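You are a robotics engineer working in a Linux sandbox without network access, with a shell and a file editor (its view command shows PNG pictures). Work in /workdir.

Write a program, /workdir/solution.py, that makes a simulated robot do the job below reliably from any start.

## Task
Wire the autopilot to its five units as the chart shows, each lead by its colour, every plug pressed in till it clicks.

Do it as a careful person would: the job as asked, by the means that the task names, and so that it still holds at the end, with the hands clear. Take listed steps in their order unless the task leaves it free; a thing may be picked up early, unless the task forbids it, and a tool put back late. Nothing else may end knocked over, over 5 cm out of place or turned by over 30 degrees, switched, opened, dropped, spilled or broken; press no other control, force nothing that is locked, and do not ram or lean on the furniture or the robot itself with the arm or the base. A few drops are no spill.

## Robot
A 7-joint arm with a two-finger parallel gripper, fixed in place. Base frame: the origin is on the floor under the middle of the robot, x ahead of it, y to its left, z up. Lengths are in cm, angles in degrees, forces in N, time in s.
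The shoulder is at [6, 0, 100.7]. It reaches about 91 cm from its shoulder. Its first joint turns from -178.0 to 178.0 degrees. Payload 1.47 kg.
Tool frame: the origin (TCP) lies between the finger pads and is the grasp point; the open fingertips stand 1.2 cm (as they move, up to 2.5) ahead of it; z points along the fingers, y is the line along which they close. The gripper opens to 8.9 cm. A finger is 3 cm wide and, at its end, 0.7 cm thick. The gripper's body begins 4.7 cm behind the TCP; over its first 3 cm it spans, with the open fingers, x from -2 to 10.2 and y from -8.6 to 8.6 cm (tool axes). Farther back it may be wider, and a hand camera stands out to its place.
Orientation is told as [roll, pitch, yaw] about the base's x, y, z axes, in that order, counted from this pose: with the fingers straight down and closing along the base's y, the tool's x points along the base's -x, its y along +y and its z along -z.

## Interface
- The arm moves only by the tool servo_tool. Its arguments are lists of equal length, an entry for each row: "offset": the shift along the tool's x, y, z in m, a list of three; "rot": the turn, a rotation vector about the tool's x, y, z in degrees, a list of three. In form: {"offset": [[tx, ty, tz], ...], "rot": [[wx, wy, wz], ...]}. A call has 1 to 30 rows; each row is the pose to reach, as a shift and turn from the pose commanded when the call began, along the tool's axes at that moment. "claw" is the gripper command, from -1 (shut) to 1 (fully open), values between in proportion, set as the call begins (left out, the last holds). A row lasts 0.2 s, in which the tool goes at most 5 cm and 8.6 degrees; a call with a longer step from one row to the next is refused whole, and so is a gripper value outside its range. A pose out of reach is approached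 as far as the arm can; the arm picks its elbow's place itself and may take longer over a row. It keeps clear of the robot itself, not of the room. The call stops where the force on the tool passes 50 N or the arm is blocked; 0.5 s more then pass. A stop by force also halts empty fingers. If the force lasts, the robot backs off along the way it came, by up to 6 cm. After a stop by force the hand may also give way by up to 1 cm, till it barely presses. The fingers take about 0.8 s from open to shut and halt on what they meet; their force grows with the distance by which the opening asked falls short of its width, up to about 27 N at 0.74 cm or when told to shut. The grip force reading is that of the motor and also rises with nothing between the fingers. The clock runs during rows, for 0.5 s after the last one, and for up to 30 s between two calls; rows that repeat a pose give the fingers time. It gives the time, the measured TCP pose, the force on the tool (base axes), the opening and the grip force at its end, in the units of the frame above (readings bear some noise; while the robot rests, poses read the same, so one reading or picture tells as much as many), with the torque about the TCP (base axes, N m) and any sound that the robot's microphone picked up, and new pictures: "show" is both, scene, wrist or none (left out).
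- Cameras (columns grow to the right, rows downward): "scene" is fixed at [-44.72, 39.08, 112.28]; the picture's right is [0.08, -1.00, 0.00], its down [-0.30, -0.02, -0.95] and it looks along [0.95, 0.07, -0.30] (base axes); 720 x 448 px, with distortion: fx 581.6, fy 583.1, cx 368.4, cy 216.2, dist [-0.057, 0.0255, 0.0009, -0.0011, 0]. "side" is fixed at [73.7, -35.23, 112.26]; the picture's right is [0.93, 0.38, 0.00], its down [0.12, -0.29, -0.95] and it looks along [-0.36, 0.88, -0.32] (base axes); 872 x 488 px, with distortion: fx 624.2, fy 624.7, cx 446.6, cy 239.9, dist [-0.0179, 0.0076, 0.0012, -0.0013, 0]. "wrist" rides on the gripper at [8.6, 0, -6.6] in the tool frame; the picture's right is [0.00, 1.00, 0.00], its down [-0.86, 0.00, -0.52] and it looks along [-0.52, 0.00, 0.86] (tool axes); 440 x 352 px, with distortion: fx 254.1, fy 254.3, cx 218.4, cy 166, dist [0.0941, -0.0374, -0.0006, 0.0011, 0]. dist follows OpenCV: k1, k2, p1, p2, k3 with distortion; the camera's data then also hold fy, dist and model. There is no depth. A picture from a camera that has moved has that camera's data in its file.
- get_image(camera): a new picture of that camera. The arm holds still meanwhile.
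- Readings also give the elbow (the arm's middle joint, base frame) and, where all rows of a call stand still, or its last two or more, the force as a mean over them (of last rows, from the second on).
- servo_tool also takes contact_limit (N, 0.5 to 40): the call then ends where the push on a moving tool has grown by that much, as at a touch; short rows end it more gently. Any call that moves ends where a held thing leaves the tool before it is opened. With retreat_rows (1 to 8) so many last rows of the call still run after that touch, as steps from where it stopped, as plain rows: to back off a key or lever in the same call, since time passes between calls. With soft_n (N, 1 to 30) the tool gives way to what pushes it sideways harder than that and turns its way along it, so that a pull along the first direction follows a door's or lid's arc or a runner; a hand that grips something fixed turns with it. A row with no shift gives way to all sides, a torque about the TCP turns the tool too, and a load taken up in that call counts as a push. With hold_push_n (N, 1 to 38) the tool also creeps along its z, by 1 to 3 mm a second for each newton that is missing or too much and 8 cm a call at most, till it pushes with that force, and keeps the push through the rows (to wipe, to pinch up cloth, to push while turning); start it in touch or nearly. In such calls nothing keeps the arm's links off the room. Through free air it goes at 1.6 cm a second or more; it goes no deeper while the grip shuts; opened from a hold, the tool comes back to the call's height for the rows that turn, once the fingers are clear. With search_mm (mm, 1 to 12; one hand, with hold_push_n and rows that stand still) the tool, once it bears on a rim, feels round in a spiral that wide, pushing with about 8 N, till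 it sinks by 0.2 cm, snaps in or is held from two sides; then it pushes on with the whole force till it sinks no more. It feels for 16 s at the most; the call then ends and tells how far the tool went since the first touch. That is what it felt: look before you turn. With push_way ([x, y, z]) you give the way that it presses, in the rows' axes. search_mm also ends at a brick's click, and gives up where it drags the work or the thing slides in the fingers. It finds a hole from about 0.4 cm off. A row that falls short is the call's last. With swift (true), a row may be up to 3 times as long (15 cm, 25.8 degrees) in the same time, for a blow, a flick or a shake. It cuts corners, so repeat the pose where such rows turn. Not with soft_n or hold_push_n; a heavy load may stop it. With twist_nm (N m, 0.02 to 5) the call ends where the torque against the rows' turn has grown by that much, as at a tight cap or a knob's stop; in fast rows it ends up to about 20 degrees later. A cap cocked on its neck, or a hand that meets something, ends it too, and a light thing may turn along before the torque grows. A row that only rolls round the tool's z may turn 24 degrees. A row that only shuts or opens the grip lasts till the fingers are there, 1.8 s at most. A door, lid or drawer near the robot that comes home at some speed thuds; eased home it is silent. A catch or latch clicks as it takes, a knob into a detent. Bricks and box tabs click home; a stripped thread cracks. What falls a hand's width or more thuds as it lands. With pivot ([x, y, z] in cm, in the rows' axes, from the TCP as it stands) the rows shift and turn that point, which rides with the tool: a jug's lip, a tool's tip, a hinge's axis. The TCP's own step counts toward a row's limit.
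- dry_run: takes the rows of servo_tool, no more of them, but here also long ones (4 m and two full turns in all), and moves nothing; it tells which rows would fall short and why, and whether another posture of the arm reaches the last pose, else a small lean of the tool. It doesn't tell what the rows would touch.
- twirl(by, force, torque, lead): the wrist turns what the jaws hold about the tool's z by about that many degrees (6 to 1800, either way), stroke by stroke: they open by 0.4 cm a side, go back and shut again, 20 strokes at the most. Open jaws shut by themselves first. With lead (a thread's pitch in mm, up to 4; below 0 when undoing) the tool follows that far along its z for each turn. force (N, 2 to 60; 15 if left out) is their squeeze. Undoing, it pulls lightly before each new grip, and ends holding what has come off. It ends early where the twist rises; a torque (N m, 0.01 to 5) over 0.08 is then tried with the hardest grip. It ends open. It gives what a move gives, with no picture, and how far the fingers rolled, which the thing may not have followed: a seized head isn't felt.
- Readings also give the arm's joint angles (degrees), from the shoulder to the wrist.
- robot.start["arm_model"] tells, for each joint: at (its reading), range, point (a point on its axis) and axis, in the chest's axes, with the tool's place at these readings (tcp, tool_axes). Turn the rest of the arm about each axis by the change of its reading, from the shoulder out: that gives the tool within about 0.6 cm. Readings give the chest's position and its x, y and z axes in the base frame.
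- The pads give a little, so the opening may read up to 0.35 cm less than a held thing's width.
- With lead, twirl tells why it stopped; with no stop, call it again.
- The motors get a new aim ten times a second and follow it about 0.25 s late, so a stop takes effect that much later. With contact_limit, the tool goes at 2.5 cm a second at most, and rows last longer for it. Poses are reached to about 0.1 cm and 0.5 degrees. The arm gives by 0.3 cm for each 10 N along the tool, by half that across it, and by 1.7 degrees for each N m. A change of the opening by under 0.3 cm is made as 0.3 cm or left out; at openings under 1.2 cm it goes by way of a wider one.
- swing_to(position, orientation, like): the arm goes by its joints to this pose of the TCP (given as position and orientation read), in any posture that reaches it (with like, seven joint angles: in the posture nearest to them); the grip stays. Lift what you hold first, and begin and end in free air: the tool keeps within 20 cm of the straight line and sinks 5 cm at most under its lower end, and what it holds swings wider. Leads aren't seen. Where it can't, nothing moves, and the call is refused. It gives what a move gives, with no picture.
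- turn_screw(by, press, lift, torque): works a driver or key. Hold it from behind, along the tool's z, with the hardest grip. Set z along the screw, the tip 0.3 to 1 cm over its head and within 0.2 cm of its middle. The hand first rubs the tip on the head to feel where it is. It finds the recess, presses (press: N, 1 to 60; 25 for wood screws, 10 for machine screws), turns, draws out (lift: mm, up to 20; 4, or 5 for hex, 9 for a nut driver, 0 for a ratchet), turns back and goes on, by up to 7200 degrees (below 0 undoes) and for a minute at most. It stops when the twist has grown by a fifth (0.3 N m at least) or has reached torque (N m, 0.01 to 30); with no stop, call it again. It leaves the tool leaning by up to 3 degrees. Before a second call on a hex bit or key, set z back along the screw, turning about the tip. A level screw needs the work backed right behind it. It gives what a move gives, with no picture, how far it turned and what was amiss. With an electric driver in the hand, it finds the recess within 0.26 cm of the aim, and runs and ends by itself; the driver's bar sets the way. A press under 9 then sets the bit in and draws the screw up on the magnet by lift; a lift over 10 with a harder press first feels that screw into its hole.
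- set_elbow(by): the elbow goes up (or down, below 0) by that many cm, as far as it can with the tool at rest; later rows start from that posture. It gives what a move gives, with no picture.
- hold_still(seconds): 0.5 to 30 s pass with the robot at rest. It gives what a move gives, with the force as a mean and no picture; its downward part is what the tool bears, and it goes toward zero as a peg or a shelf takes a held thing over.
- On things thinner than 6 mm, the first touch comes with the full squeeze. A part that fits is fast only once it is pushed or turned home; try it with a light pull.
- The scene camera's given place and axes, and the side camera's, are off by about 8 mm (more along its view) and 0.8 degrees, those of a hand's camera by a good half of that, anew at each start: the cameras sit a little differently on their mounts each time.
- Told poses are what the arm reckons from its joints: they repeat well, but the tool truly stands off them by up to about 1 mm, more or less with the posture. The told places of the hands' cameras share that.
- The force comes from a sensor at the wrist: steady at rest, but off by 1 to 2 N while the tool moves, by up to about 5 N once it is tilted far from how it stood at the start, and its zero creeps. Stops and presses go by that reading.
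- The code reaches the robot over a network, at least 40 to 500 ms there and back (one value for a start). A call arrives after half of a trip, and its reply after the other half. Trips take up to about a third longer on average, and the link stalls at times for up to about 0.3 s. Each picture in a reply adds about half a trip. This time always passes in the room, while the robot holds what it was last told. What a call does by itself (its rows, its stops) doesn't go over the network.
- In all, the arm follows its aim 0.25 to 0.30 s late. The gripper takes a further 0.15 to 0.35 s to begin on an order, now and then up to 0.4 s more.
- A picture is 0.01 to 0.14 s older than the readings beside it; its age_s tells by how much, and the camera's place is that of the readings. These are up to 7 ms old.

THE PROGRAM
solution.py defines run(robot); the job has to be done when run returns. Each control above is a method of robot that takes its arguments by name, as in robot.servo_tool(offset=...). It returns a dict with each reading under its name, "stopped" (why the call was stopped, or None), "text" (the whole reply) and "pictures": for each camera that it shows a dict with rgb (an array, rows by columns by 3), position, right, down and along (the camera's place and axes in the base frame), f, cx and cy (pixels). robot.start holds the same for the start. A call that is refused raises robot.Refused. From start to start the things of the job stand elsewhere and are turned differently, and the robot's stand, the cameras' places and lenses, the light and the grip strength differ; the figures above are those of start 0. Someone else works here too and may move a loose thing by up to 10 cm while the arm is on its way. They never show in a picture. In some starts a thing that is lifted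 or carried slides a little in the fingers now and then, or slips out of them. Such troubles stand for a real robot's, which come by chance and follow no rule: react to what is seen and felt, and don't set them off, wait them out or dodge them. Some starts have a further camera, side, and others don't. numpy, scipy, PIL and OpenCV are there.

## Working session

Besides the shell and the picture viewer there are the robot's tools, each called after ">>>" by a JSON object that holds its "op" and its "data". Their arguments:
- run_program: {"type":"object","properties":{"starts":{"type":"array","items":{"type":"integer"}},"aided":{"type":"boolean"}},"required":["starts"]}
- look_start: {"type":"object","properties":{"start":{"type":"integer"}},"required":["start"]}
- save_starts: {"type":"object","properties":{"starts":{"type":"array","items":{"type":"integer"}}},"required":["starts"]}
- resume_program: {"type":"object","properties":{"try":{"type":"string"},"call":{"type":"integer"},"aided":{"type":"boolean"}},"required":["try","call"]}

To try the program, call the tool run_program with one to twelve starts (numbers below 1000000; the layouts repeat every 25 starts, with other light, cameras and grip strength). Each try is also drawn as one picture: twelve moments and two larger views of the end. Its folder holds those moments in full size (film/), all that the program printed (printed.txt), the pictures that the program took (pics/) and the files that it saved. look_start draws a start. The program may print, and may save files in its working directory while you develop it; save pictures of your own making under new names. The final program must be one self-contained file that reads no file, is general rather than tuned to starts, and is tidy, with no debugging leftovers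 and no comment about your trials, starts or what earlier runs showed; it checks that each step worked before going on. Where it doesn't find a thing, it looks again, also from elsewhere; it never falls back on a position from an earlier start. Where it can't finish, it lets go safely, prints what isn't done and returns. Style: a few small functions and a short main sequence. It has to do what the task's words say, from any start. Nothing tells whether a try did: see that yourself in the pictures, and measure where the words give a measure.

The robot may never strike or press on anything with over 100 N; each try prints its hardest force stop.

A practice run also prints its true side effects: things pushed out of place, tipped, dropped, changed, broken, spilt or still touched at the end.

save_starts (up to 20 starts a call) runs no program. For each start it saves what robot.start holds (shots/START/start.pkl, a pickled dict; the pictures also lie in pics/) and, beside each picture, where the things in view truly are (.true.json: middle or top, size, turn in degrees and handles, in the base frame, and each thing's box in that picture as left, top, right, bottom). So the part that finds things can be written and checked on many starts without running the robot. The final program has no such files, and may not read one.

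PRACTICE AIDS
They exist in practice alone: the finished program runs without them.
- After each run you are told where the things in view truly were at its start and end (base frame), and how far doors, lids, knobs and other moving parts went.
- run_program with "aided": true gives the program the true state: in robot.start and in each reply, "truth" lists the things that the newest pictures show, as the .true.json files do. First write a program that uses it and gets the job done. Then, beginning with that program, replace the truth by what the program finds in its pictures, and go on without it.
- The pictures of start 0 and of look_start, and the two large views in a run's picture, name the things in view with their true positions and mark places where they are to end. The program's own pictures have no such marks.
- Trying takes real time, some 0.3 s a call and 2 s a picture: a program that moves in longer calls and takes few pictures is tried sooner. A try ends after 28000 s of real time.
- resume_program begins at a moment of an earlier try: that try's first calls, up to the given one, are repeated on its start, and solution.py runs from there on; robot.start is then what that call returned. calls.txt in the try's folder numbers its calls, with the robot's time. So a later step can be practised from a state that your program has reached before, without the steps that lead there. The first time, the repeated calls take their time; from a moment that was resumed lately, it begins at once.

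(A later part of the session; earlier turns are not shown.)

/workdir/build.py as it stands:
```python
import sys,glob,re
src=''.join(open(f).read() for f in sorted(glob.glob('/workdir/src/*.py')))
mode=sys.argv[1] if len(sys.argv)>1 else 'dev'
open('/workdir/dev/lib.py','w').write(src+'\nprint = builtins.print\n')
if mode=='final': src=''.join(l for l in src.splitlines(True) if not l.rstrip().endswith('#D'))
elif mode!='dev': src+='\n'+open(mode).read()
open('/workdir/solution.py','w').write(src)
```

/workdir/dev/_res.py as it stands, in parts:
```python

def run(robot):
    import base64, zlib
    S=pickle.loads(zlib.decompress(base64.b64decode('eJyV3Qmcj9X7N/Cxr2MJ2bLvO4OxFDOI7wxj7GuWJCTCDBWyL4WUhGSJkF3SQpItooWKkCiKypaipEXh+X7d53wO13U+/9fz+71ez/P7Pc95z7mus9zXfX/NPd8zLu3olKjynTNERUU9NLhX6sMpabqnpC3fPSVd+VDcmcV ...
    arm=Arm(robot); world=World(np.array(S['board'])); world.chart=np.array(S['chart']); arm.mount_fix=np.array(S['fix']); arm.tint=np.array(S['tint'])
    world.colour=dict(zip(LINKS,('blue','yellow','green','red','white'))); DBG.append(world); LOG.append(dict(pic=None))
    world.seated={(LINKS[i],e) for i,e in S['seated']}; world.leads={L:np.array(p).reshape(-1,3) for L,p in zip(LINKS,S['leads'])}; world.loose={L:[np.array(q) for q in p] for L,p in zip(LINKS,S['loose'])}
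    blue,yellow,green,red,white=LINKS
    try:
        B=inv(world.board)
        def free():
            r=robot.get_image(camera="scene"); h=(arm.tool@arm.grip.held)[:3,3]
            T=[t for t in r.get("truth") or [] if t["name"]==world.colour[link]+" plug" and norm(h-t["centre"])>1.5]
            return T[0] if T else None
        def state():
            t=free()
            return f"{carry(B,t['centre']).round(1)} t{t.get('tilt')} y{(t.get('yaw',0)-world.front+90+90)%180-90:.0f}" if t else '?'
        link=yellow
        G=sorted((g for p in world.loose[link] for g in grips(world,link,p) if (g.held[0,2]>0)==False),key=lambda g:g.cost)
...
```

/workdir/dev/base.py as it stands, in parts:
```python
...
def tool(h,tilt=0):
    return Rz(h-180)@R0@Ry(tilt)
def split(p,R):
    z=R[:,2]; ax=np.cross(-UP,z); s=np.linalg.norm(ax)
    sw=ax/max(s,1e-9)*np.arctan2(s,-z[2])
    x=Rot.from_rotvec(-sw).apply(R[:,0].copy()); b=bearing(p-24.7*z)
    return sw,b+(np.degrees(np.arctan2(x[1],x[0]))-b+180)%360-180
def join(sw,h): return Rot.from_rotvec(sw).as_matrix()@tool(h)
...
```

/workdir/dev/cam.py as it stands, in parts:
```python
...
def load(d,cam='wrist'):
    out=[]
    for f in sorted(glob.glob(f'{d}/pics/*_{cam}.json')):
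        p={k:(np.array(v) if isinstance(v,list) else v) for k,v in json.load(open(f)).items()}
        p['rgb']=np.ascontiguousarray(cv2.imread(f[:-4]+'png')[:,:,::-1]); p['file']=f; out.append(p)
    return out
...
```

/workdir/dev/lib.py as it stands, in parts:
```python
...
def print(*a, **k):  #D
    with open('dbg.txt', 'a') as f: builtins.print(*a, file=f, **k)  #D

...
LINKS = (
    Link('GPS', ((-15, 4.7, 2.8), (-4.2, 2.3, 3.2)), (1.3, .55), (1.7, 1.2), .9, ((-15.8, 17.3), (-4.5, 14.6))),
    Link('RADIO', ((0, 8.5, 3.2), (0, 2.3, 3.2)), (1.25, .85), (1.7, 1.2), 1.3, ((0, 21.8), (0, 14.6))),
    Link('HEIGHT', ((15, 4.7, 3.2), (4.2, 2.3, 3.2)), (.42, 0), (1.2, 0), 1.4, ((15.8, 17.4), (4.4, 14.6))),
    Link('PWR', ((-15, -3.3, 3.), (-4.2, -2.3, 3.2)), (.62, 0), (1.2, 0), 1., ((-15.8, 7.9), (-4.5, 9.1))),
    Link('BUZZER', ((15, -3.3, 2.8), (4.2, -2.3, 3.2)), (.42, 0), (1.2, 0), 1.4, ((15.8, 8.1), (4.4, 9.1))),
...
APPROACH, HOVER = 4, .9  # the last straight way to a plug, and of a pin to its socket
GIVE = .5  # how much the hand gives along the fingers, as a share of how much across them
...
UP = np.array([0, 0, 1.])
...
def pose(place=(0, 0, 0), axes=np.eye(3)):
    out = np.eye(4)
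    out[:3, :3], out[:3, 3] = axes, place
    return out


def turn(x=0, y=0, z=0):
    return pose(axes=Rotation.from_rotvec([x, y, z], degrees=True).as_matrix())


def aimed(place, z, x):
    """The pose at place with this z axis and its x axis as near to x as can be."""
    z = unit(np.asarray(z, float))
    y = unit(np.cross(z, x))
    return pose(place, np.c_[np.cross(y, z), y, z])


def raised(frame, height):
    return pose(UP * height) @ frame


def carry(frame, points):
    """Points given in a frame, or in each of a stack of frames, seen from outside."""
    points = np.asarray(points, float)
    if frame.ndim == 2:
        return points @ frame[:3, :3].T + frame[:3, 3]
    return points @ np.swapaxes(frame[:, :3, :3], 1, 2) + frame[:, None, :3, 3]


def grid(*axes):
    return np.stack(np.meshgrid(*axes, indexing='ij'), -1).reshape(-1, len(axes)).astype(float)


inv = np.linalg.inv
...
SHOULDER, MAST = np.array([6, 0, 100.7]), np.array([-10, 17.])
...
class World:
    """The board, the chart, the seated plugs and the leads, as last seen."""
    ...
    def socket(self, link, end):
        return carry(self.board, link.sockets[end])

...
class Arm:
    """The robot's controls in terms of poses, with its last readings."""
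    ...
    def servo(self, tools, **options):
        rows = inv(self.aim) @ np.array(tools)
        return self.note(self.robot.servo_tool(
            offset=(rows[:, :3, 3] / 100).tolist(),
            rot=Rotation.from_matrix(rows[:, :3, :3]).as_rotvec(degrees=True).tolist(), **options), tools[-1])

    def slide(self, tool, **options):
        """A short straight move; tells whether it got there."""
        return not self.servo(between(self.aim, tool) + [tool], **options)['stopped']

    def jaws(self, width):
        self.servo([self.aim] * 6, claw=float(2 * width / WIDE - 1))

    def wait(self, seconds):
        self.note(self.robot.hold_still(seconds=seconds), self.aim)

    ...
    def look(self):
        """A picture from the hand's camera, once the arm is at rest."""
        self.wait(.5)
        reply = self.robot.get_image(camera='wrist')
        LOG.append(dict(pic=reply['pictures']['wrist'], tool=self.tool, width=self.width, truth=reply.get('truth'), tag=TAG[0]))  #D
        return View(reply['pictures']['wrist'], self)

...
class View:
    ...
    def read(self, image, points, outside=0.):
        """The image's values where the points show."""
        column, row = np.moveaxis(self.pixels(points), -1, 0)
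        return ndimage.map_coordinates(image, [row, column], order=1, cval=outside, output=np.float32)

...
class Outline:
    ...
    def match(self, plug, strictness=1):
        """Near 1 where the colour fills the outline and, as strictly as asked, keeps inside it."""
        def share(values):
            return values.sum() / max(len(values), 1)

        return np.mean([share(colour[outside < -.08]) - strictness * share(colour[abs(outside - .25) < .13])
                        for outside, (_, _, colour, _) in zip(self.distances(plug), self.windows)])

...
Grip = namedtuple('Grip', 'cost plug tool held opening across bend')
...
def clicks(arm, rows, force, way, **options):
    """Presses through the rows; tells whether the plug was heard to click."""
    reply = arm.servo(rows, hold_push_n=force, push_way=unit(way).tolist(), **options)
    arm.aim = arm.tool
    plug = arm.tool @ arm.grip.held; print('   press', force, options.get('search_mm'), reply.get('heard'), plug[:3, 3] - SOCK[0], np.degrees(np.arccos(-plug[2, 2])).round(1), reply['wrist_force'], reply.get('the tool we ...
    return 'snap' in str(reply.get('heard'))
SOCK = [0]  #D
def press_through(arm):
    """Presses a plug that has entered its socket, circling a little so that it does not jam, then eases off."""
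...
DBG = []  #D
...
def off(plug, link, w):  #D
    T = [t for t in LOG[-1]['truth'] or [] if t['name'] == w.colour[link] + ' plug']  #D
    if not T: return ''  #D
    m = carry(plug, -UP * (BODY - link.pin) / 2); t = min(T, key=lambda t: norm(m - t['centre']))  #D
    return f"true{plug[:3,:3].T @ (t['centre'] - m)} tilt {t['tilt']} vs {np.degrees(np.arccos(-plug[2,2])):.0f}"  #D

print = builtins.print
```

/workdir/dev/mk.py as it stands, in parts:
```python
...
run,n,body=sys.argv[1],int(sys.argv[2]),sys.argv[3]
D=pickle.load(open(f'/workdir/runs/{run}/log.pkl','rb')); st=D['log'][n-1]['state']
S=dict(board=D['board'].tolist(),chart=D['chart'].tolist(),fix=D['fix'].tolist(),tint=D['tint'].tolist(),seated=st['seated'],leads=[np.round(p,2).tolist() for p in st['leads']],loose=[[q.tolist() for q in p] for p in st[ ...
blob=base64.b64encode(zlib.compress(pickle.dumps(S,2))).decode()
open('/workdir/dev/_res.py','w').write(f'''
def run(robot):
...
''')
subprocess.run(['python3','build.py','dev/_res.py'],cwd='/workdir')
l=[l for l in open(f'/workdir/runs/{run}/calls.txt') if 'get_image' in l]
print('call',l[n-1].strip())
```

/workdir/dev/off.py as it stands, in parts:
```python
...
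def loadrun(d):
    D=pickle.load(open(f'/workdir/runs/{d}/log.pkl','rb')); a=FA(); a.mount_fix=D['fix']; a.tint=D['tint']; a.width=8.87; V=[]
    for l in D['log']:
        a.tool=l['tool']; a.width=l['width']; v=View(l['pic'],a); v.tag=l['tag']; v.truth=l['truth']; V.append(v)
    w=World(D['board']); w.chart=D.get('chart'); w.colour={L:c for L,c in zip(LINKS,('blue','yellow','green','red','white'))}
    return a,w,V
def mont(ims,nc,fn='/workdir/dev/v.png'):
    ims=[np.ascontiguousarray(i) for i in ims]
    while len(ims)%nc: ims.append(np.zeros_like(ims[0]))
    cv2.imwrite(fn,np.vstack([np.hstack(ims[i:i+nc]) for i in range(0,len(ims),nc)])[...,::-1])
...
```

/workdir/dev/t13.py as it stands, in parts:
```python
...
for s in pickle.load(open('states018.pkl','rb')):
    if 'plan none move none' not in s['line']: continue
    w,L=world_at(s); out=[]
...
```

View /workdir/dev/v.png

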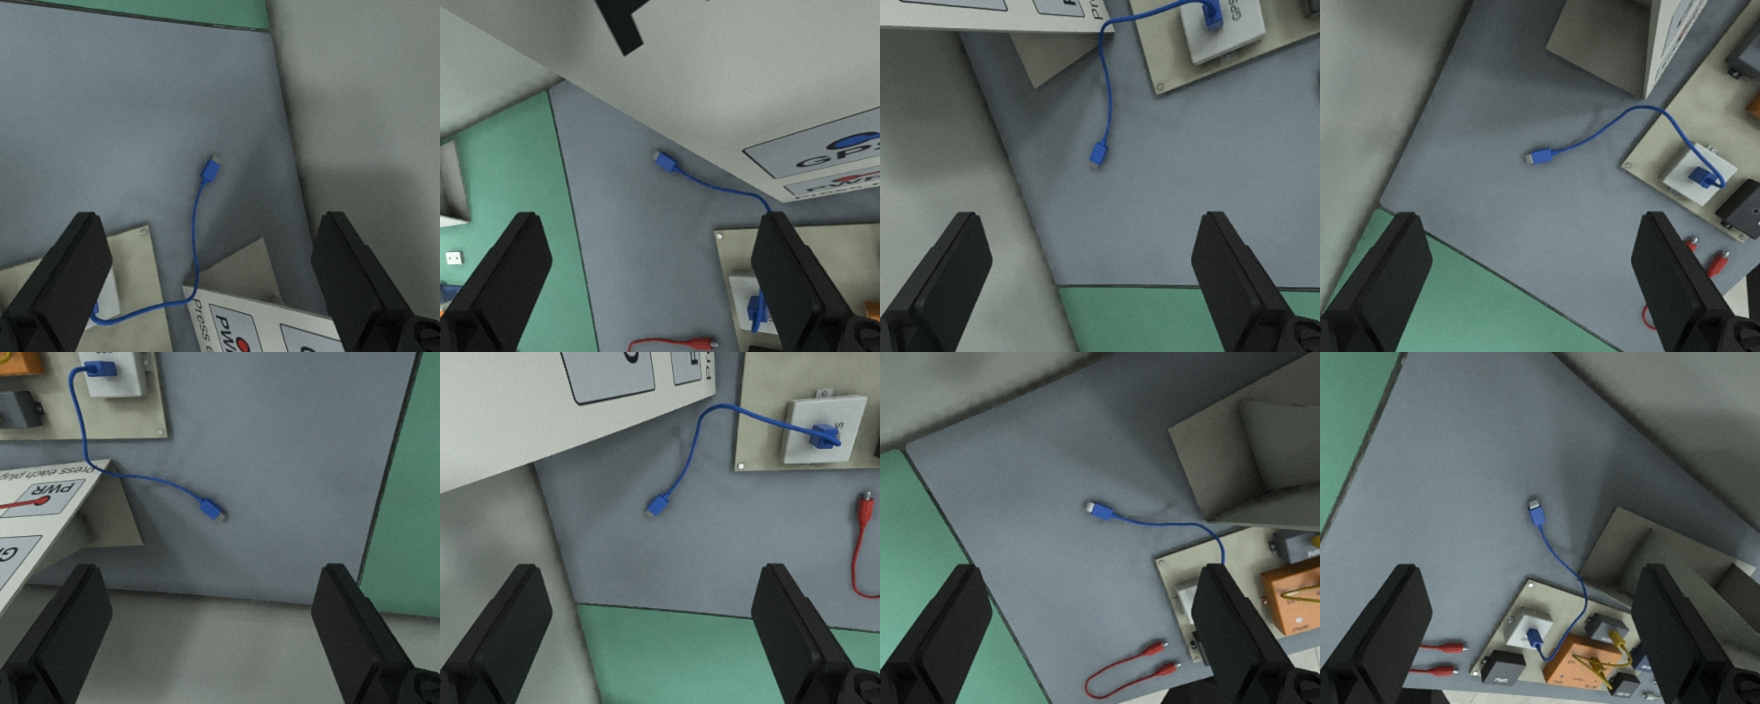

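```bash
cd /workdir/dev && cat > t23.py <<'E'
from off import *
import os,warnings; warnings.simplefilter('ignore')
ims=[]
runs=sorted(glob.glob('/workdir/runs/018_*'))+sorted(glob.glob('/workdir/runs/031_*'))
for d in runs:
    d=os.path.basename(d); a,w,V=loadrun(d)
    V=V[:18]
    P=carry(w.board,grid(np.arange(-60,60,.5),np.arange(-24,48,.5),[0]))
    S=[]
    for v in V:
        ok=(v.read(v.free,P)>.99)&(carry(inv(v.camera),P)[:,2]>5)&(abs(carry(inv(v.camera),P)[:,:2]/carry(inv(v.camera),P)[:,2:]).max(1)<1)
        c=np.stack([v.read(v.rgb[...,k],P,np.nan) for k in range(3)],1); c[~ok]=np.nan; S.append(c)
    M=np.nan_to_num(np.nanmedian(S,0)).reshape(240,144,3).transpose(1,0,2)[::-1].astype(np.uint8).copy()
    for y in (-10,30,40): cv2.line(M,(0,int((48-y)*2)),(10,int((48-y)*2)),(255,0,255)); cv2.line(M,(230,int((48-y)*2)),(240,int((48-y)*2)),(255,0,255))
    cv2.putText(M,d[-3:],(100,12),0,.45,(255,0,0),1); ims.append(M)
    cb=inv(w.board)@w.chart; sh=carry(inv(w.board),SHOULDER)
    print(d[-3:],'sh',sh[:2].round(),'chart',cb[:2,3].round(),end='; ')
mont(ims,6)
E
python3 t23.py
```

```text
200 sh [  6. -57.] chart [ 6. 19.]; 201 sh [  6. -47.] chart [-3. 19.]; 202 sh [  1. -42.] chart [-2. 20.]; 203 sh [  1. -42.] chart [ 2. 18.]; 204 sh [ -4. -47.] chart [ 9. 15.]; 205 sh [ -4. -37.] chart [ 2. 19.]; 206 sh [  1. -52.] chart [-9. 21.]; 208 sh [  1. -47.] chart [ 1. 16.]; 209 sh [  1. -47.] chart [-5. 17.]; 210 sh [  1. -42.] chart [12. 16.]; 211 sh [ -4. -52.] chart [-7. 19.]; 212 sh [  1. -42.] chart [-6. 17.]; 213 sh [ -9. -37.] chart [-0. 18.]; 214 sh [ -4. -42.] chart [ 2. 15.]; 215 sh [ -9. -52.] chart [ 8. 14.]; 216 sh [-14. -47.] chart [ 6. 20.]; 217 sh [ -9. -47.] chart [ 7. 16.]; 218 sh [ -9. -47.] chart [ 0. 19.]; 219 sh [ -9. -52.] chart [ 8. 19.];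 220 sh [  1. -52.] chart [-5. 18.]; 221 sh [ -9. -42.] chart [14. 15.]; 222 sh [-14. -52.] chart [-12.  19.]; 223 sh [-14. -37.] chart [10. 16.]; 224 sh [ -4. -37.] chart [ 3. 17.]; 
```

View /workdir/dev/v.png

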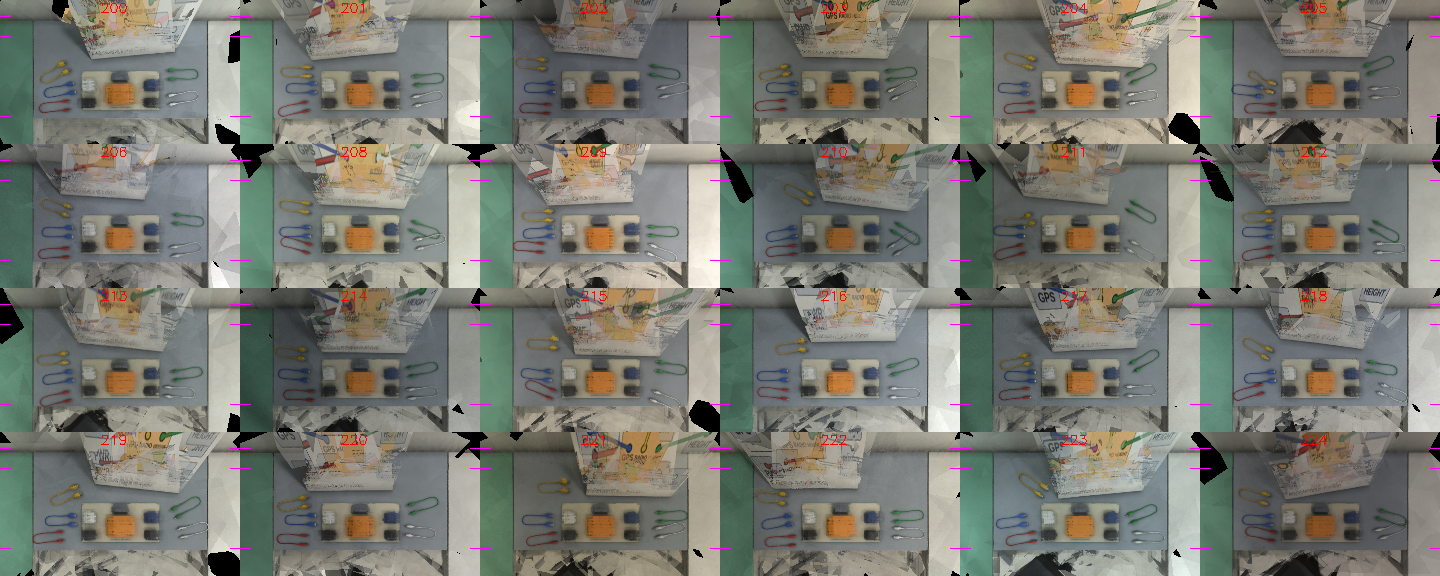

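```bash
cd /workdir && F() { grep -v -e '^   ready' -e '^   seats' -e 'press 20 None snap' | sed -e 's/ t [0-9.]* n / n/' -e 's/ move none//' -e 's/the plug //' | cut -c1-150; }; sed -n '/^red 0/,$p' runs/031_start214/dbg.txt | F | head -70
```

```text
red 0 plan c7 g1 a14A b1 w1.2 at[-23  -4] y-3 dip-0 roll0 rest[-31   6] y161 n67
   grip 1.15 [-0.05  0.   -0.04] true[-0.02 -0.01 -0.01] tilt 90 vs 90
   then c7 g1 a14A b1 w1.2 at[-23  -4] y-4 dip-0 roll0 rest[-31   6] y-114
   hover 1.15 true[-0.01 -0.08  0.06] tilt 2 vs 0
   press 10 4 None [ 0.14 -0.12  0.4 ] 1.4 [2.8, 14.9, 4.1] [0.11, -0.17, -0.36] 
   press 20 None None [ 0.28 -0.24  0.21] 1.6 [2.6, 11.6, 18.3] None 
   press 26 None None [ 0.42 -0.38 -0.17] 1.9 [4.2, 8.1, 23.2] None 
  TROUBLE did not click t 950.2
   put c3 g1 a14A b1 w1.2 at[-23  -4] y-4 dip-0 roll0 rest[-26  -2] y-4
red 0 plan c11 g1 a14A b-1 w1.2 at[-27  -4] y-56 dip0 roll0 rest[-31   6] y154 n74
   grip 1.12 [ 0.03  0.01 -0.03] true[-0.03  0.03  0.14] tilt 90 vs 90
   then c10 g1 a14A b-1 w1.2 at[-27  -4] y-55 dip0 roll0 rest[-29   5] y10
   hover 1.12 true[-0.01  0.04  0.14] tilt 1 vs 0
   press 10 4 None [ 0.21 -0.09  0.47] 1.8 [0.2, 1.1, 8.7] [0.07, -0.2, -0.5] 
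red 1 plan c13 g3 a55B b1 w1.2 at[-32   2] y142 dip-0 roll-0 n81
   grip 1.12 [-0.01  0.01  0.01] true[-0.03 -0.04  0.23] tilt 90 vs 90
   then c10 g3 a55B b1 w1.2 at[-31   2] y143 dip-0 roll-0
   hover 1.12 true[-0.03  0.07  0.21] tilt 1 vs 0
   press 10 4 None [-0.12  0.09  0.28] 2.7 [3.6, -2.4, 10.2] [-0.24, 0.09, -0.74] 
   press 20 None None [-0.39  0.21 -0.2 ] 3.0 [2.2, -3.4, 16.3] None 
   press 26 None None [-0.41  0.24 -0.24] 3.1 [2.1, -4.0, 21.8] None 
  TROUBLE did not click t 1200.9
   put c9 g3 a55B b1 w1.2 at[-31   2] y143 dip-0 roll-0 rest[-31   6] y150
red 1 plan c9 g0 a14A b-1 w1.2 at[-31   5] y-175 dip-0 roll-0 n88
   grip 1.12 [-0.04  0.02 -0.05] true[-0.03 -0.03  0.31] tilt 90 vs 90
   then c8 g0 a14A b-1 w1.2 at[-31   5] y-175 dip-0 roll-0
   hover 1.12 true[-0.05 -0.01  0.23] tilt 0 vs 0
   press 10 4 None [ 0.04 -0.39  0.45] 2.3 [0.5, -1.1, 9.3] [-0.11, -0.51, -0.6] 
   press 20 None None [ 0.03 -0.17 -0.06] 3.2 [1.1, -0.1, 19.7] None 
   press 26 None None [ 0.01 -0.12 -0.3 ] 3.6 [3.3, 3.1, 25.2] None 
  TROUBLE did not click t 1333.5
   put c7 g0 a14A b-1 w1.2 at[-31   5] y-175 dip-0 roll-0 rest[-31   6] y150
red 1 plan c16 g7 a14A b-1 w1.2 at[-31   5] y-173 dip-0 roll-0 n95
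   grip 1.12 [-0.05 -0.05 -0.02] true[-0.03  0.05  0.28] tilt 90 vs 90
   then c15 g7 a14A b-1 w1.2 at[-31   5] y-173 dip-0 roll-0
   hover 1.12 true[-0.11  0.    0.28] tilt 1 vs 0
   press 10 4 None [-0.02 -0.    0.46] 2.3 [0.3, -1.9, 7.2] [-0.15, -0.14, -0.55] 
white 0 plan c5 g0 a14A b-1 w1.2 at[24 -3] y-172 dip0 roll-0 rest[31  6] y82 n102
   grip 1.15 [ 0.   -0.05 -0.09] true[-0.03  0.13  0.11] tilt 90 vs 90
   then c5 g0 a14A b-1 w1.2 at[24 -3] y-174 dip0 roll-0 rest[31  6] y-101
   hover 1.15 true[-0.1   0.08  0.  ] tilt 2 vs 0
   press 10 4 None [ 0.07 -0.    0.49] 1.2 [1.5, 0.9, 0.6] [-0.03, -0.02, -0.52]  it sank and 
white 1 plan none move c2 g0 a0B b1 w1.2 at[30  5] y-4 dip0 roll0 rest[31  6] y30 n109
   grip 1.12 [-0.02  0.01  0.03] true[-0.03 -0.    0.04] tilt 90 vs 90
   put c2 g0 a0B b1 w1.2 at[29  5] y-3 dip0 roll0 rest[31  6] y30
white 1 plan c12 g6 a45B b1 w1.2 at[32  6] y4 dip0 roll0 n115
   grip 1.12 [0.01 0.01 0.05] true[-0.03 -0.03 -0.07] tilt 90 vs 90
   then c11 g6 a45B b1 w1.2 at[32  6] y4 dip0 roll0
   hover 1.12 true[-0.03  0.    0.01] tilt 2 vs 0
   press 10 4 None [0.02 0.02 0.53] 2.2 [1.2, 1.4, -0.3] [0.11, -0.08, -0.51]  it sank and 
   press 20 None None [ 0.15 -0.11 -0.13] 3.5 [-3.5, 4.2, 17.9] None 
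   press 26 None None [ 0.15 -0.09 -0.17] 3.6 [-4.0, 3.4, 20.7] None 
  TROUBLE did not click t 1735.7
   put c10 g6 a45B b1 w1.2 at[32  6] y4 dip0 roll0 rest[33  3] y20
   rise stopped 16.0 6.0 stopped in row 1: the force on the tool changed by as much as was aske
   rise stopped 16.0 8.0 stopped in row 2: the force on the tool changed by as much as was aske
   rise stopped 15.0 8.0 stopped in row 2: the force on the tool changed by as much as was aske
white 1 plan none move c24 g20 a5B b-1 w1.2 at[14  0] y-46 dip28 roll0 rest[31  6] y30 n122
  TROUBLE is not where it was seen t 1810.1
white 1 plan none n127
  TROUBLE is out of reach t 1838.3
white 1 plan none n131
  TROUBLE is out of reach t 1864.7
  UNPLUG
white 0 plan c8 g3 a19A b-1 w1.2 at[15 -3] y0 dip90 roll0 rest[31  6] y34 n131
   grip 1.21 [-0.06  0.05 -0.01] true[-0.17 -0.07 -0.27] tilt 3 vs 0
   then c7 g3 a19A b-1 w1.2 at[15 -3] y0 dip90 roll0 rest[31  6] y150
   HEARD pop 1911.9
   hover 1.15 true[-0.26 -0.03 -0.26] tilt 3 vs 0
   press 10 4 None [-0.04 -0.08  0.28] 1.3 [0.9, 0.9, 0.6] [-0.05, -0.15, -0.76]  it sank and 
```

```bash
cd /workdir && cat > dev/pr.py <<'E'
import glob,re,sys,collections
C=collections.Counter(); mode=sys.argv[2] if len(sys.argv)>2 else 'fail'
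for f in sorted(sum([glob.glob(f'/workdir/runs/{r}_*/dbg.txt') for r in sys.argv[1].split(',')],[])):
    cur=None; seqs=[]
    for l in open(f):
        m=re.match(r'(\w+) (\d) plan',l)
        if m: name=m[1][0]+m[2]; cur=None
        if l.startswith('   then') and 'none' not in l: g=l.split()[3]+' '+l.split()[5]; cur=dict(name=name,g=g,p=[],h='',pop=0); seqs.append(cur)
        if cur is not None and l.startswith('   hover') and not cur['h']: cur['h']=re.sub(' +',' ',l[9:].strip())
        if cur is not None and 'HEARD pop' in l and not cur['p']: cur['pop']=1
        if cur is not None and l.startswith('   press'): cur['p'].append(re.sub(' +',' ',l[9:].strip()).replace('None ','').replace('None',''))
    for s in seqs:
        if not s['p']: continue
        ok=[p.split()[0] for p in s['p'] if 'snap' in p]
        C[(s['name'][0],s['g'][3],ok[0] if ok else 'fail')]+=1
        if not ok and mode=='fail': print(f[-11:-8],s['name'],s['g'],'POP' if s['pop'] else '',s['h'].replace('true',''),'|',' | '.join(re.sub(r'\] \[[^\]]*\].*',']',p) for p in (s['p'][0],s['p'][-1])))
for c in 'ybgrw': print(c,{k[1:]:v for k,v in sorted(C.items()) if k[0]==c})
E
python3 dev/pr.py 030,031
```

```text
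213 y0 a60B w1.7  1.68 [0.1 0.03 0.25] tilt 4 vs 0 | 10 4 [0.1 0.21 1.45] 1.3 [-0.1, 3.0, 10.0] | 10 9 [0.07 0.11 1.1 ] 0.7 [-3.0, -0.4, 8.3]
213 w1 a45B w1.2  1.12 [-0.01 -0.01 0.03] tilt 1 vs 0 | 10 4 [ 0.04 -0.04 0.52] 1.2 [0.1, -3.2, 1.8] | 26 [ 0.2 -0.18 -0.19] 2.2 [-6.2, 0.9, 24.0] 
214 y0 a28A w1.7  1.73 [-0.01 0.03 0.06] tilt 1 vs 0 | 10 4 [-0.06 -0.01 0.44] 2.4 [-0.3, -0.8, 1.8] | 26 [-0.12 0.05 0.35] 4.9 [7.4, 3.2, 22.4] 
214 r0 a14A w1.2  1.15 [-0.01 -0.08 0.06] tilt 2 vs 0 | 10 4 [ 0.14 -0.12 0.4 ] 1.4 [2.8, 14.9, 4.1] | 26 [ 0.42 -0.38 -0.17] 1.9 [4.2, 8.1, 23.2] 
214 r1 a55B w1.2  1.12 [-0.03 0.07 0.21] tilt 1 vs 0 | 10 4 [-0.12 0.09 0.28] 2.7 [3.6, -2.4, 10.2] | 26 [-0.41 0.24 -0.24] 3.1 [2.1, -4.0, 21.8] 
214 r1 a14A w1.2  1.12 [-0.05 -0.01 0.23] tilt 0 vs 0 | 10 4 [ 0.04 -0.39 0.45] 2.3 [0.5, -1.1, 9.3] | 26 [ 0.01 -0.12 -0.3 ] 3.6 [3.3, 3.1, 25.2] 
214 w1 a45B w1.2  1.12 [-0.03 0. 0.01] tilt 2 vs 0 | 10 4 [0.02 0.02 0.53] 2.2 [1.2, 1.4, -0.3] | 26 [ 0.15 -0.09 -0.17] 3.6 [-4.0, 3.4, 20.7] 
215 b0 a35A w1.7  1.73 [ 0.05 -0.08 0.19] tilt 1 vs 0 | 10 4 [-0.35 -0.09 0.54] 3.5 [1.2, -1.8, 7.1] | 26 [-0.22 -0.04 -0.08] 5.7 [3.9, -0.1, 25.6] 
215 b1 a55B w1.2  1.2 [-0.35 0.08 0.23] tilt 16 vs 0 | 10 4 [-0.2 -0.03 0.68] 1.5 [0.8, -0.4, 1.4] | 26 [ 0.09 -0.14 0.11] 1.9 [-5.6, -3.9, 23.5] 
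215 b0 a43A w1.7  1.73 [ 0.07 -0.1 0.48] tilt 2 vs 0 | 10 4 [-0.13 0.07 0.86] 0.8 [-0.9, -4.5, 11.6] | 10 9 [0.01 0.22 0.76] 0.5 [-0.2, -1.6, 9.7]
215 b0 a43A w1.7  1.73 [-0.05 -0.08 -0.16] tilt 2 vs 0 | 10 4 [0.15 0.4 0.45] 0.7 [-3.3, -6.8, 10.2] | 26 [ 0.67 0.86 -0.19] 3.1 [7.5, 1.9, 25.1] 
215 b0 a60B w1.7  1.73 [-0.17 -0.04 -0.11] tilt 2 vs 0 | 10 4 [-0.44 -0.31 0.33] 2.0 [10.0, 2.6, 8.4] | 26 [-0.87 -0.75 -0.21] 2.4 [4.3, -4.6, 27.7] 
216 g0 a19A w1.2  1.12 [-0.09 -0.03 -2.51] tilt 177 vs 0 | 10 4 [-0.31 0.32 -0.24] 4.0 [-1.0, -1.9, 3.3] | 26 [-0.12 0.56 -0.35] 5.5 [-2.9, -3.1, 24.4] 
217 b1 a43A w1.7  1.73 [-0.03 0.13 0.29] tilt 1 vs 0 | 10 4 [-0.21 -0.13 0.44] 1.6 [3.7, -0.2, 6.7] | 26 [-0.45 -0.38 -0.28] 2.9 [4.7, -2.7, 27.3] 
218 b0 a43A w1.7  1.68 [ 0.28 -0.08 0.16] tilt 7 vs 0 | 10 4 [0.45 0.43 0.6 ] 0.8 [-4.2, 3.7, 6.1] | 26 [ 0.63 0.61 -0.09] 2.6 [1.4, 8.3, 23.3] 
218 y1 a60B w1.2  1.19 [-0.85 0.04 0.46] tilt 38 vs 0 | 10 4 [-0.23 0.18 0.83] 1.4 [-0.1, 0.0, 2.0] | 26 [ 0.21 -0.12 0.06] 2.3 [-7.6, -3.8, 22.4] 
219 r0 a14A w1.2  1.15 [-0.05 0.02 0.25] tilt 2 vs 0 | 10 4 [0.08 0.46 0.19] 2.2 [-0.7, 0.6, 0.5] | 26 [ 0.08 0.72 -0.3 ] 3.6 [-4.4, -2.5, 24.6] 
219 w1 a14A w1.2  1.12 [-0.13 0.02 0.09] tilt 2 vs 0 | 10 4 [0.15 0.34 0.46] 1.5 [-0.8, -0.6, 2.4] | 26 [ 0.17 0.47 -0.25] 1.9 [0.2, 1.7, 1.4] : the force o
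219 w1 a14A w1.2  1.12 [-0.12 0. 0.09] tilt 2 vs 0 | 10 4 [ 0.57 -1.13 -0.11] 1.8 [-1.0, 0.3, 1.7] | 26 [ 0.62 -0.99 -0.29] 3.3 [-2.7, -3.5, 25.1] 
220 r0 a14A w1.2  1.16 [ 0.05 -0.09 0.14] tilt 2 vs 0 | 10 4 [-0.45 -0.02 0.35] 1.6 [6.1, 0.2, 3.7] | 26 [-0.66 -0.02 -0.27] 3.0 [2.6, -5.1, 23.0] 
220 w1 a19A w1.2  1.12 [-0.1 0.05 -0.02] tilt 0 vs 0 | 10 4 [-0.13 0.2 0.27] 1.0 [7.4, -6.5, 7.8] | 26 [-0.07 0.48 -0.31] 2.4 [8.4, -3.2, 22.5] 
221 b0 a60B w1.7  1.73 [ 0.01 -0.06 0.07] tilt 0 vs 0 | 10 4 [0.16 0.27 0.41] 0.7 [-4.5, -4.1, 7.4] | 26 [ 1.77 1.77 -1.46] 0.2 [4.0, 3.0, 24.8] 
221 b1 a55B w1.7  1.73 [-0.1 0.03 0.13] tilt 1 vs 0 | 10 4 [-0.37 -0.14 0.42] 2.9 [6.1, -10.2, 9.1] | 26 [-0.37 -0.16 -0.23] 3.6 [8.3, -8.1, 24.8] 
222 b1 a45B w1.7  1.72 [-0.01 0.14 0.23] tilt 3 vs 0 | 10 4 [-0.38 -0.29 0.43] 1.4 [2.8, -1.9, 8.5] | 26 [-0.46 -0.48 -0.22] 3.1 [2.1, -3.4, 25.8] 
222 b1 a60B w1.2  1.2 [-0.33 0. -0.07] tilt 10 vs 0 | 10 4 [-0.06 -0.12 0.27] 0.9 [7.9, 1.2, 5.8] | 26 [ 0.01 -0.1 -0.02] 1.2 [0.9, -0.9, 24.8] 
222 g1 a45B w1.2 POP 1.12 [-0.12 -0.08 0.66] tilt 2 vs 0 | 10 4 [ 0. -0.06 1.07] 1.4 [1.0, -0.3, 1.6] | 26 [ 0.09 -0.18 -0.19] 2.8 [-8.6, 0.0, 22.3] 
222 g1 a45B w1.2  1.16 [-0.16 0.05 -0.06] tilt 12 vs 0 | 10 4 [ 0.27 -0. -0.15] 3.7 [1.0, 0.6, 1.4] | 26 [ 0.82 -0.01 -0.29] 4.4 [-2.2, 1.8, 21.6] 
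222 g1 a45B w1.2  1.12 [-2.42 0.27 -0.4 ] tilt 65 vs 0 | 10 4 [-0.02 0. -0.32] 0.4 [-0.1, 3.0, 8.0] | 26 [ 0.3 -0.07 -0.33] 0.5 [-4.1, 0.2, 23.6] 
223 y0 a35A w1.7  1.68 [-0.02 -0.02 0.03] tilt 1 vs 0 | 10 4 [ 0.11 -0. 0.37] 0.8 [-8.4, -2.6, 12.1] | 26 [ 0.37 0.27 -0.24] 2.0 [-7.1, 2.6, 24.3] 
223 b1 a19A w1.7 POP 1.72 [-0.04 -0.04 0.17] tilt 2 vs 0 | 10 4 [ 0.01 -0.02 0.6 ] 3.1 [3.0, 0.4, 2.4] | 26 [-0.01 -0.04 0.56] 3.7 [3.0, -1.6, 11.7] 
223 b0 a23A w1.7  1.72 [ 0.09 -0.03 -0.03] tilt 5 vs 0 | 10 4 [0.11 0.03 0.39] 2.7 [3.9, 0.6, 1.7] | 26 [0.11 0.04 0.39] 2.7 [3.8, 0.4, 1.3] 
223 g1 a45B w1.2  1.12 [-0.01 -0.11 0.11] tilt 1 vs 0 | 10 4 [ 0.02 -0.04 0.58] 2.5 [3.4, 1.8, 1.2] | 26 [ 0.05 -0.22 -0.23] 3.6 [-1.8, 5.5, 21.5] 
223 r1 a19A w1.2  1.12 [-0.05 0.04 0.11] tilt 1 vs 0 | 10 4 [-0.07 -0.26 0.44] 1.8 [7.8, 3.7, 3.2] | 26 [ 0.07 -0.29 -0.26] 3.4 [9.2, 3.5, 25.5] 
223 r1 a19A w1.2  1.12 [-0.14 -0.09 0.22] tilt 2 vs 0 | 10 4 [0.39 0.13 0.36] 1.9 [5.8, 2.6, 2.6] | 26 [ 0.5 0.01 -0.33] 3.4 [5.8, 2.4, 25.1] 
224 b1 a14A w1.7  1.68 [-0.03 0.03 0.14] tilt 1 vs 0 | 10 4 [0.05 0.89 5.75] 0.6 [-0.6, -1.7, -0.1]  | 10 9 [-0.1 0.43 5.54] 0.4 [-0.6, -2.0, -0.3] 
y {('A', '20'): 16, ('A', '26'): 3, ('A', 'fail'): 2, ('B', '10'): 1, ('B', '20'): 12, ('B', '26'): 2, ('B', 'fail'): 2}
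b {('A', '20'): 15, ('A', '26'): 1, ('A', 'fail'): 8, ('B', '10'): 1, ('B', '20'): 23, ('B', 'fail'): 6}
g {('A', '20'): 24, ('A', '26'): 1, ('A', 'fail'): 1, ('B', '20'): 7, ('B', 'fail'): 4}
r {('A', '20'): 26, ('A', 'fail'): 6, ('B', '20'): 5, ('B', 'fail'): 1}
w {('A', '20'): 29, ('A', 'fail'): 3, ('B', '20'): 4, ('B', 'fail'): 2}
```

```bash
cd /workdir && cat > dev/mkp.py <<'E'
# usage: mkp.py RUN name(e.g. r0) k(th hover of that plug) bodyfile
import sys,pickle,subprocess,numpy as np,re
run,name,k,body=sys.argv[1],sys.argv[2],int(sys.argv[3]),open(sys.argv[4]).read()
D=pickle.load(open(f'/workdir/runs/{run}/log.pkl','rb')); H=[i for i,l in enumerate(D['log']) if l['tag']=='hover']
names=[]
for l in open(f'/workdir/runs/{run}/dbg.txt'):
    m=re.match(r'(\w+) (\d) plan',l)
    if m: cur=m[1][0]+m[2]
    if l.startswith('   hover'): names.append(cur)
n=[h for h,c in zip(H,names) if c==name][k]+1
open('/workdir/dev/_res.py','w').write(f'''
def run(robot):
    arm=Arm(robot); world=World(np.array({D['board'].tolist()})); arm.mount_fix=np.array({D['fix'].tolist()}); arm.tint=np.array({D['tint'].tolist()})
    world.colour=dict(zip(LINKS,('blue','yellow','green','red','white'))); DBG.extend([world, arm])
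    link,end=LINKS['bygrw'.index({name[0]!r})],{name[1]}; socket=SOCK[0]=world.socket(link,end)
    held=inv(arm.tool)@aimed(socket+(link.pin+HOVER)*UP,-UP,np.cross(arm.tool[:3,1],-UP))
    arm.grip=Grip(0,None,None,held,0,0,0); hover=arm.tool
    def see(t):
        arm.look(); p=arm.tool@held; print('  ',t,p[:3,3]-socket,arm.reply['wrist_force'],off(p,link,world))
'''+''.join('    '+l+'\n' for l in body.split('\n')))
subprocess.run(['python3','build.py','dev/_res.py'],cwd='/workdir')
l=[l for l in open(f'/workdir/runs/{run}/calls.txt') if 'get_image' in l]
print('call',l[n-1].strip())
E
cat > dev/p1.txt <<'E'
for dx,dy in ((0,0),(.1,0),(-.1,0),(0,.1),(0,-.1)):
    h=pose((dx,dy,0))@hover; print('try',dx,dy)
    arm.slide(h); arm.slide(raised(h,.2-HOVER))
    arm.servo([raised(h,.2-HOVER-z) for z in np.arange(.15,link.pin+.3,.15)],contact_limit=4)
    see('touch')
    z=(arm.tool@held)[2,3]-socket[2]
    if z>link.pin-.25:
        ok=clicks(arm,[arm.aim]*2,10,-arm.aim[2,:3],search_mm=4); see('searched')
    way=-arm.aim[2,:3]*(1,1,GIVE)
    for f in (20,27):
        ok=clicks(arm,[arm.aim]*12,f,way)
        if ok: break
    see('pressed')
    clicks(arm,[arm.aim]*6,4,way)
    arm.slide(raised(arm.aim,link.pin+HOVER))
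E
python3 dev/mkp.py 031_start223 y0 0 dev/p1.txt
```

```text
call 95 155.2 s get_image
```

>>> {"op": "resume_program", "data": {"try": "031_start223", "call": 95, "aided": true}}

```text
start 223: the program ran to its end; ended at 260 s after 60 calls; force stops 0; side effects: ap yellow lead a is still touched; picture: runs/032_start223/film.png
truly, at the start (base frame, cm): red lead middle [15.2, 34.8, 73.3]; red plug middle [21.0, 27.9, 73.6], turned -126.0 degrees; red plug middle [23.6, 31.4, 73.6], turned -126.0 degrees; blue lead middle [17.6, 44.1, 73.3]; blue plug middle [23.3, 37.2, 73.6], turned -126.0 degrees; blue plug middle [25.9, 40.7, 73.6], turned -126.0 degrees; yellow lead middle [39.8, 51.3, 73.3]; yellow plug middle [39.2, 42.2, 73.6], turned -170.0 degrees; yellow plug middle [43.5, 42.9, 73.6], turned -170.0 degrees; green lead middle [71.1, -1.2, 73.3]; green plug middle [61.9, -0.1, 73.6], turned 70.0 degrees; green plug middle [63.5, 4.0, 73.6], turned 70.0 degrees; white lead middle [64.4, -12.7, 73.3]; white plug middle [56.6, -7.9, 73.6], turned 45.0 degrees; white plug middle [59.7, -4.8, 73.6], turned 45.0 degrees; wiring chart middle [64.8, 26.3, 87.5], turned -39.0 degrees
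truly, at the end (base frame, cm): red lead middle [15.2, 34.8, 73.3]; red plug middle [21.0, 27.9, 73.6], turned -126.0 degrees; red plug middle [23.6, 31.4, 73.6], turned -126.0 degrees; blue lead middle [17.6, 44.1, 73.3]; blue plug middle [23.3, 37.2, 73.6], turned -126.0 degrees; blue plug middle [25.9, 40.7, 73.6], turned -126.0 degrees; yellow lead middle [51.5, 23.0, 80.3]; yellow plug middle [47.6, 21.9, 80.2], turned 134.0 degrees; yellow plug middle [43.9, 16.9, 77.1], turned 149.0 degrees; green lead middle [71.1, -1.2, 73.3]; green plug middle [61.9, -0.1, 73.6], turned 70.0 degrees; green plug middle [63.5, 4.0, 73.6], turned 70.0 degrees; white lead middle [64.4, -12.7, 73.3]; white plug middle [56.6, -7.9, 73.6], turned 45.0 degrees; white plug middle [59.7, -4.8, 73.6], turned 45.0 degrees; wiring chart middle [64.8, 26.3, 87.5], turned -39.0 degrees
```

```bash
cd /workdir && cat > dbg.sh <<'E'
#!/bin/bash
d=$(ls -d /workdir/runs/* | tail -1); sed -e 's/  */ /g' -e 's/None //g' -e 's/ vs [0-9]*//' $d/dbg.txt | cut -c1-${1:-110}
E
chmod +x dbg.sh; ./dbg.sh
```

```text
try 0 0
 touch [-0.03 -0.01 1.2 ] [3.2, -0.3, 1.2] true[0.02 0. 0.05] tilt 1
 press 10 4 [0.13 0.03 0.37] 0.9 [-10.2, 2.3, 12.0] [0.15, 0.03, -0.58] 
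 searched [0.13 0.03 0.37] [-10.0, 2.4, 11.8] true[-0.04 -0.02 -0.08] tilt 3
 press 20 [0.2 0.07 0.35] 1.4 [-11.5, 3.0, 21.2] 
 press 27 snap [ 0.26 0.08 -0.19] 2.2 [-10.1, 5.5, 27.2] 
 pressed [ 0.26 0.08 -0.19] [-10.1, 5.8, 27.0] true[-0.14 -0.07 -0.24] tilt 3
 HEARD pop 189.5
try 0.1 0
 touch [0.17 0.08 0.82] [4.8, 0.5, 3.1] true[-0.11 -0. -0.23] tilt 3
 press 20 snap [ 0.13 0.05 -0.23] 1.7 [3.2, 2.7, 19.4] 
 pressed [ 0.13 0.05 -0.23] [3.1, 2.9, 19.2] true[-0.11 -0.06 -0.28] tilt 1
 HEARD pop 203.4
try -0.1 0
 touch [-0.09 -0.04 0.79] [5.3, 0.6, 2.5] true[-0.06 0.03 -0.26] tilt 2
 press 20 [-0.1 -0.12 0.23] 1.1 [3.7, 1.3, 19.7] 
 press 27 [-0.07 -0.13 0.17] 1.6 [1.8, 2.0, 27.4] 
 pressed [-0.07 -0.13 0.17] [1.8, 2.0, 27.4] true[ 0.02 -0.04 -0.28] tilt 4
try 0 0.1
 touch [-0.34 -0.05 1.09] [2.7, -0.4, 1.4] true[ 0.19 -0.02 -0.27] tilt 6
 press 10 4 [-0.12 -0.19 0.42] 1.4 [3.3, 0.7, 1.6] [0.17, -0.25, -0.72] it sank and 
 searched [-0.12 -0.19 0.42] [3.6, 0.6, 1.9] true[ 0.02 0.01 -0.23] tilt 5
 press 20 [-0.09 -0.15 0.34] 2.7 [-1.0, -0.6, 20.6] 
 press 27 [ 0. -0.06 0.07] 3.3 [-1.2, 1.6, 26.7] 
 pressed [ 0. -0.06 0.05] [-1.0, 1.9, 26.5] true[ 0.02 0.01 -0.3 ] tilt 4
 press 4 snap [ 0.03 -0.01 -0.21] 2.0 [6.4, 4.6, 2.6] 
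 HEARD pop 244.0
try 0 -0.1
 touch [-0.27 -0.47 0.96] [2.9, -0.3, 1.5] true[ 0.01 0.06 -0.39] tilt 2
 press 20 [-0.21 -0.41 0.95] 0.9 [-0.9, 0.1, 20.6] 
 press 27 [-0.05 -0.25 0.83] 1.7 [0.4, 2.9, 26.1] 
 pressed [-0.05 -0.25 0.83] [0.4, 2.7, 26.0] true[-0.12 0.07 -0.42] tilt 2
```

```bash
cd /workdir && cat > dev/p2.txt <<'E'
import builtins
g=globals(); g['print']=lambda *a,**k:None
def out(*a):
    with open('dbg.txt','a') as f: builtins.print(*a,file=f)
rng=np.random.default_rng(1); W=arm.width
Z=lambda:(arm.tool@held)[2,3]-socket[2]
F=lambda:np.array(arm.reply['wrist_force'])
way=lambda:-arm.aim[2,:3]*(1,1,GIVE)
def goto(t):
    arm.slide(t); arm.aim=arm.tool; arm.slide(t)
def enter(h):
    arm.slide(raised(h,.2-HOVER))
    arm.servo([raised(h,.2-HOVER-z) for z in np.arange(.15,link.pin+.3,.15)],contact_limit=4)
    if Z()>link.pin-.25: clicks(arm,[arm.aim]*2,10,-arm.aim[2,:3],search_mm=4); return 's'
    return ''
def straight(fs=(20,26)):
    for f in fs:
        if clicks(arm,[arm.aim]*10,f,way())|clicks(arm,[arm.aim]*6,4,way()): return str(f)
    return 'X'
def regrip():
    arm.jaws(W+.7); arm.aim=arm.tool; arm.jaws(0)
def v0(h):
    arm.slide(raised(h,.2-HOVER),contact_limit=4)
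    if clicks(arm,[arm.aim]*2,10,-arm.aim[2,:3],search_mm=4): return '10'
    return 'ok' if press_through(arm) else 'X'
def v1(h): return enter(h)+straight()
def v2(h):
    s=enter(h); clicks(arm,[arm.aim]*6,8,way()); regrip(); return s+straight()
def v3(h):
    s=enter(h); z=Z()
    r=arm.servo([raised(arm.aim,-d) for d in np.linspace(0,z+.55,16)[1:]],soft_n=2,contact_limit=24); arm.aim=arm.tool
    f=F(); ok='snap' in str(r.get('heard'))
    ok|=clicks(arm,[arm.aim]*6,4,way())
    return s+('ok' if ok else 'X')+f'({f[2]:.0f})'
def v4(h):
    arm.wait(.6); f0=F(); s=enter(h)
    for f in (8,14,20,20,26):
        d=(F()-f0)*(1,1,0)*.02
        if clicks(arm,[pose(d)@arm.aim]*6,f,way()): clicks(arm,[arm.aim]*6,4,way()); return s+str(f)
    return s+('4' if clicks(arm,[arm.aim]*6,4,way()) else 'X')
home=raised(hover,-link.pin-HOVER); res={v:[] for v in VARS}
ok=v0(hover)!='X'
for i in range(NT):
    e=rng.uniform(-1,1,4)
    for v in VARS:
        for k in range(3):
            if ok: break
            clicks(arm,[arm.aim]*6,8,way()); arm.jaws(W+.8); arm.aim=arm.tool; goto(raised(home,.6)); arm.jaws(0); ok=straight()!='X'
        if not ok: out('lost',res); return
        arm.jaws(W+.8); arm.aim=arm.tool
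        P=home@held@pose(-1.3*UP); goto(P@turn(y=5*e[0])@pose((.1*e[1],0,0))@inv(P)@home); arm.jaws(0)
        arm.slide(raised(arm.aim,link.pin+HOVER)); h=pose((.1*e[2],.1*e[3],0))@hover; goto(h)
        r=locals()['v%d'%v](h); res[v].append(r); ok='X' not in r
    out('e',e.round(1),*[res[v][-1] for v in VARS])
E
sed -e 's/NT/8/' -e 's/VARS/(0,1,2,3,4)/g' dev/p2.txt > dev/p.txt; python3 dev/mkp.py 031_start223 y0 0 dev/p.txt
```

```text
call 95 155.2 s get_image
```

>>> {"op": "resume_program", "data": {"try": "031_start223", "call": 95}}

```text
start 223: the program ran to its end; ended at 354 s after 71 calls; force stops 2, the hardest at 50 N; side effects: none; picture: runs/033_start223/film.png
truly, at the start (base frame, cm): red lead middle [15.2, 34.8, 73.3]; red plug middle [21.0, 27.9, 73.6], turned -126.0 degrees; red plug middle [23.6, 31.4, 73.6], turned -126.0 degrees; blue lead middle [17.6, 44.1, 73.3]; blue plug middle [23.3, 37.2, 73.6], turned -126.0 degrees; blue plug middle [25.9, 40.7, 73.6], turned -126.0 degrees; yellow lead middle [39.8, 51.3, 73.3]; yellow plug middle [39.2, 42.2, 73.6], turned -170.0 degrees; yellow plug middle [43.5, 42.9, 73.6], turned -170.0 degrees; green lead middle [71.1, -1.2, 73.3]; green plug middle [61.9, -0.1, 73.6], turned 70.0 degrees; green plug middle [63.5, 4.0, 73.6], turned 70.0 degrees; white lead middle [64.4, -12.7, 73.3]; white plug middle [56.6, -7.9, 73.6], turned 45.0 degrees; white plug middle [59.7, -4.8, 73.6], turned 45.0 degrees; wiring chart middle [64.8, 26.3, 87.5], turned -39.0 degrees
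truly, at the end (base frame, cm): red lead middle [15.2, 34.8, 73.3]; red plug middle [21.0, 27.9, 73.6], turned -126.0 degrees; red plug middle [23.6, 31.4, 73.6], turned -126.0 degrees; blue lead middle [17.6, 44.1, 73.3]; blue plug middle [23.3, 37.2, 73.6], turned -126.0 degrees; yellow lead middle [51.9, 23.7, 74.8]; yellow plug middle [43.8, 27.8, 74.8], turned 117.0 degrees; yellow plug middle [43.6, 18.4, 76.8], turned 98.0 degrees; green lead middle [71.1, -1.2, 73.3]; green plug middle [61.9, -0.1, 73.6], turned 70.0 degrees; green plug middle [63.5, 4.0, 73.6], turned 70.0 degrees; white lead middle [64.4, -12.7, 73.3]; white plug middle [56.6, -7.9, 73.6], turned 45.0 degrees; white plug middle [59.7, -4.8, 73.6], turned 45.0 degrees; wiring chart middle [64.8, 26.3, 87.5], turned -39.0 degrees
```

```bash
cd /workdir && ./dbg.sh 300
```

```text
lost {0: ['ok'], 1: ['s20'], 2: ['sX'], 3: [], 4: []}
```

```bash
cd /workdir && python3 - <<'E'
s=open('dev/p2.txt').read()
s=s.replace("clicks(arm,[arm.aim]*6,8,way()); arm.jaws(W+.8); arm.aim=arm.tool; goto(raised(home,.6)); arm.jaws(0); ok=straight()!='X'",
"arm.slide(raised(arm.aim,link.pin+HOVER)); goto(hover); ok='X' not in (v4,v0,v3)[k](hover)")
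open('dev/p2.txt','w').write(s)
E
sed -e 's/NT/8/' -e 's/VARS/(0,1,3,4)/g' dev/p2.txt > dev/p.txt; python3 dev/mkp.py 031_start223 y0 0 dev/p.txt
```

```text
call 95 155.2 s get_image
```

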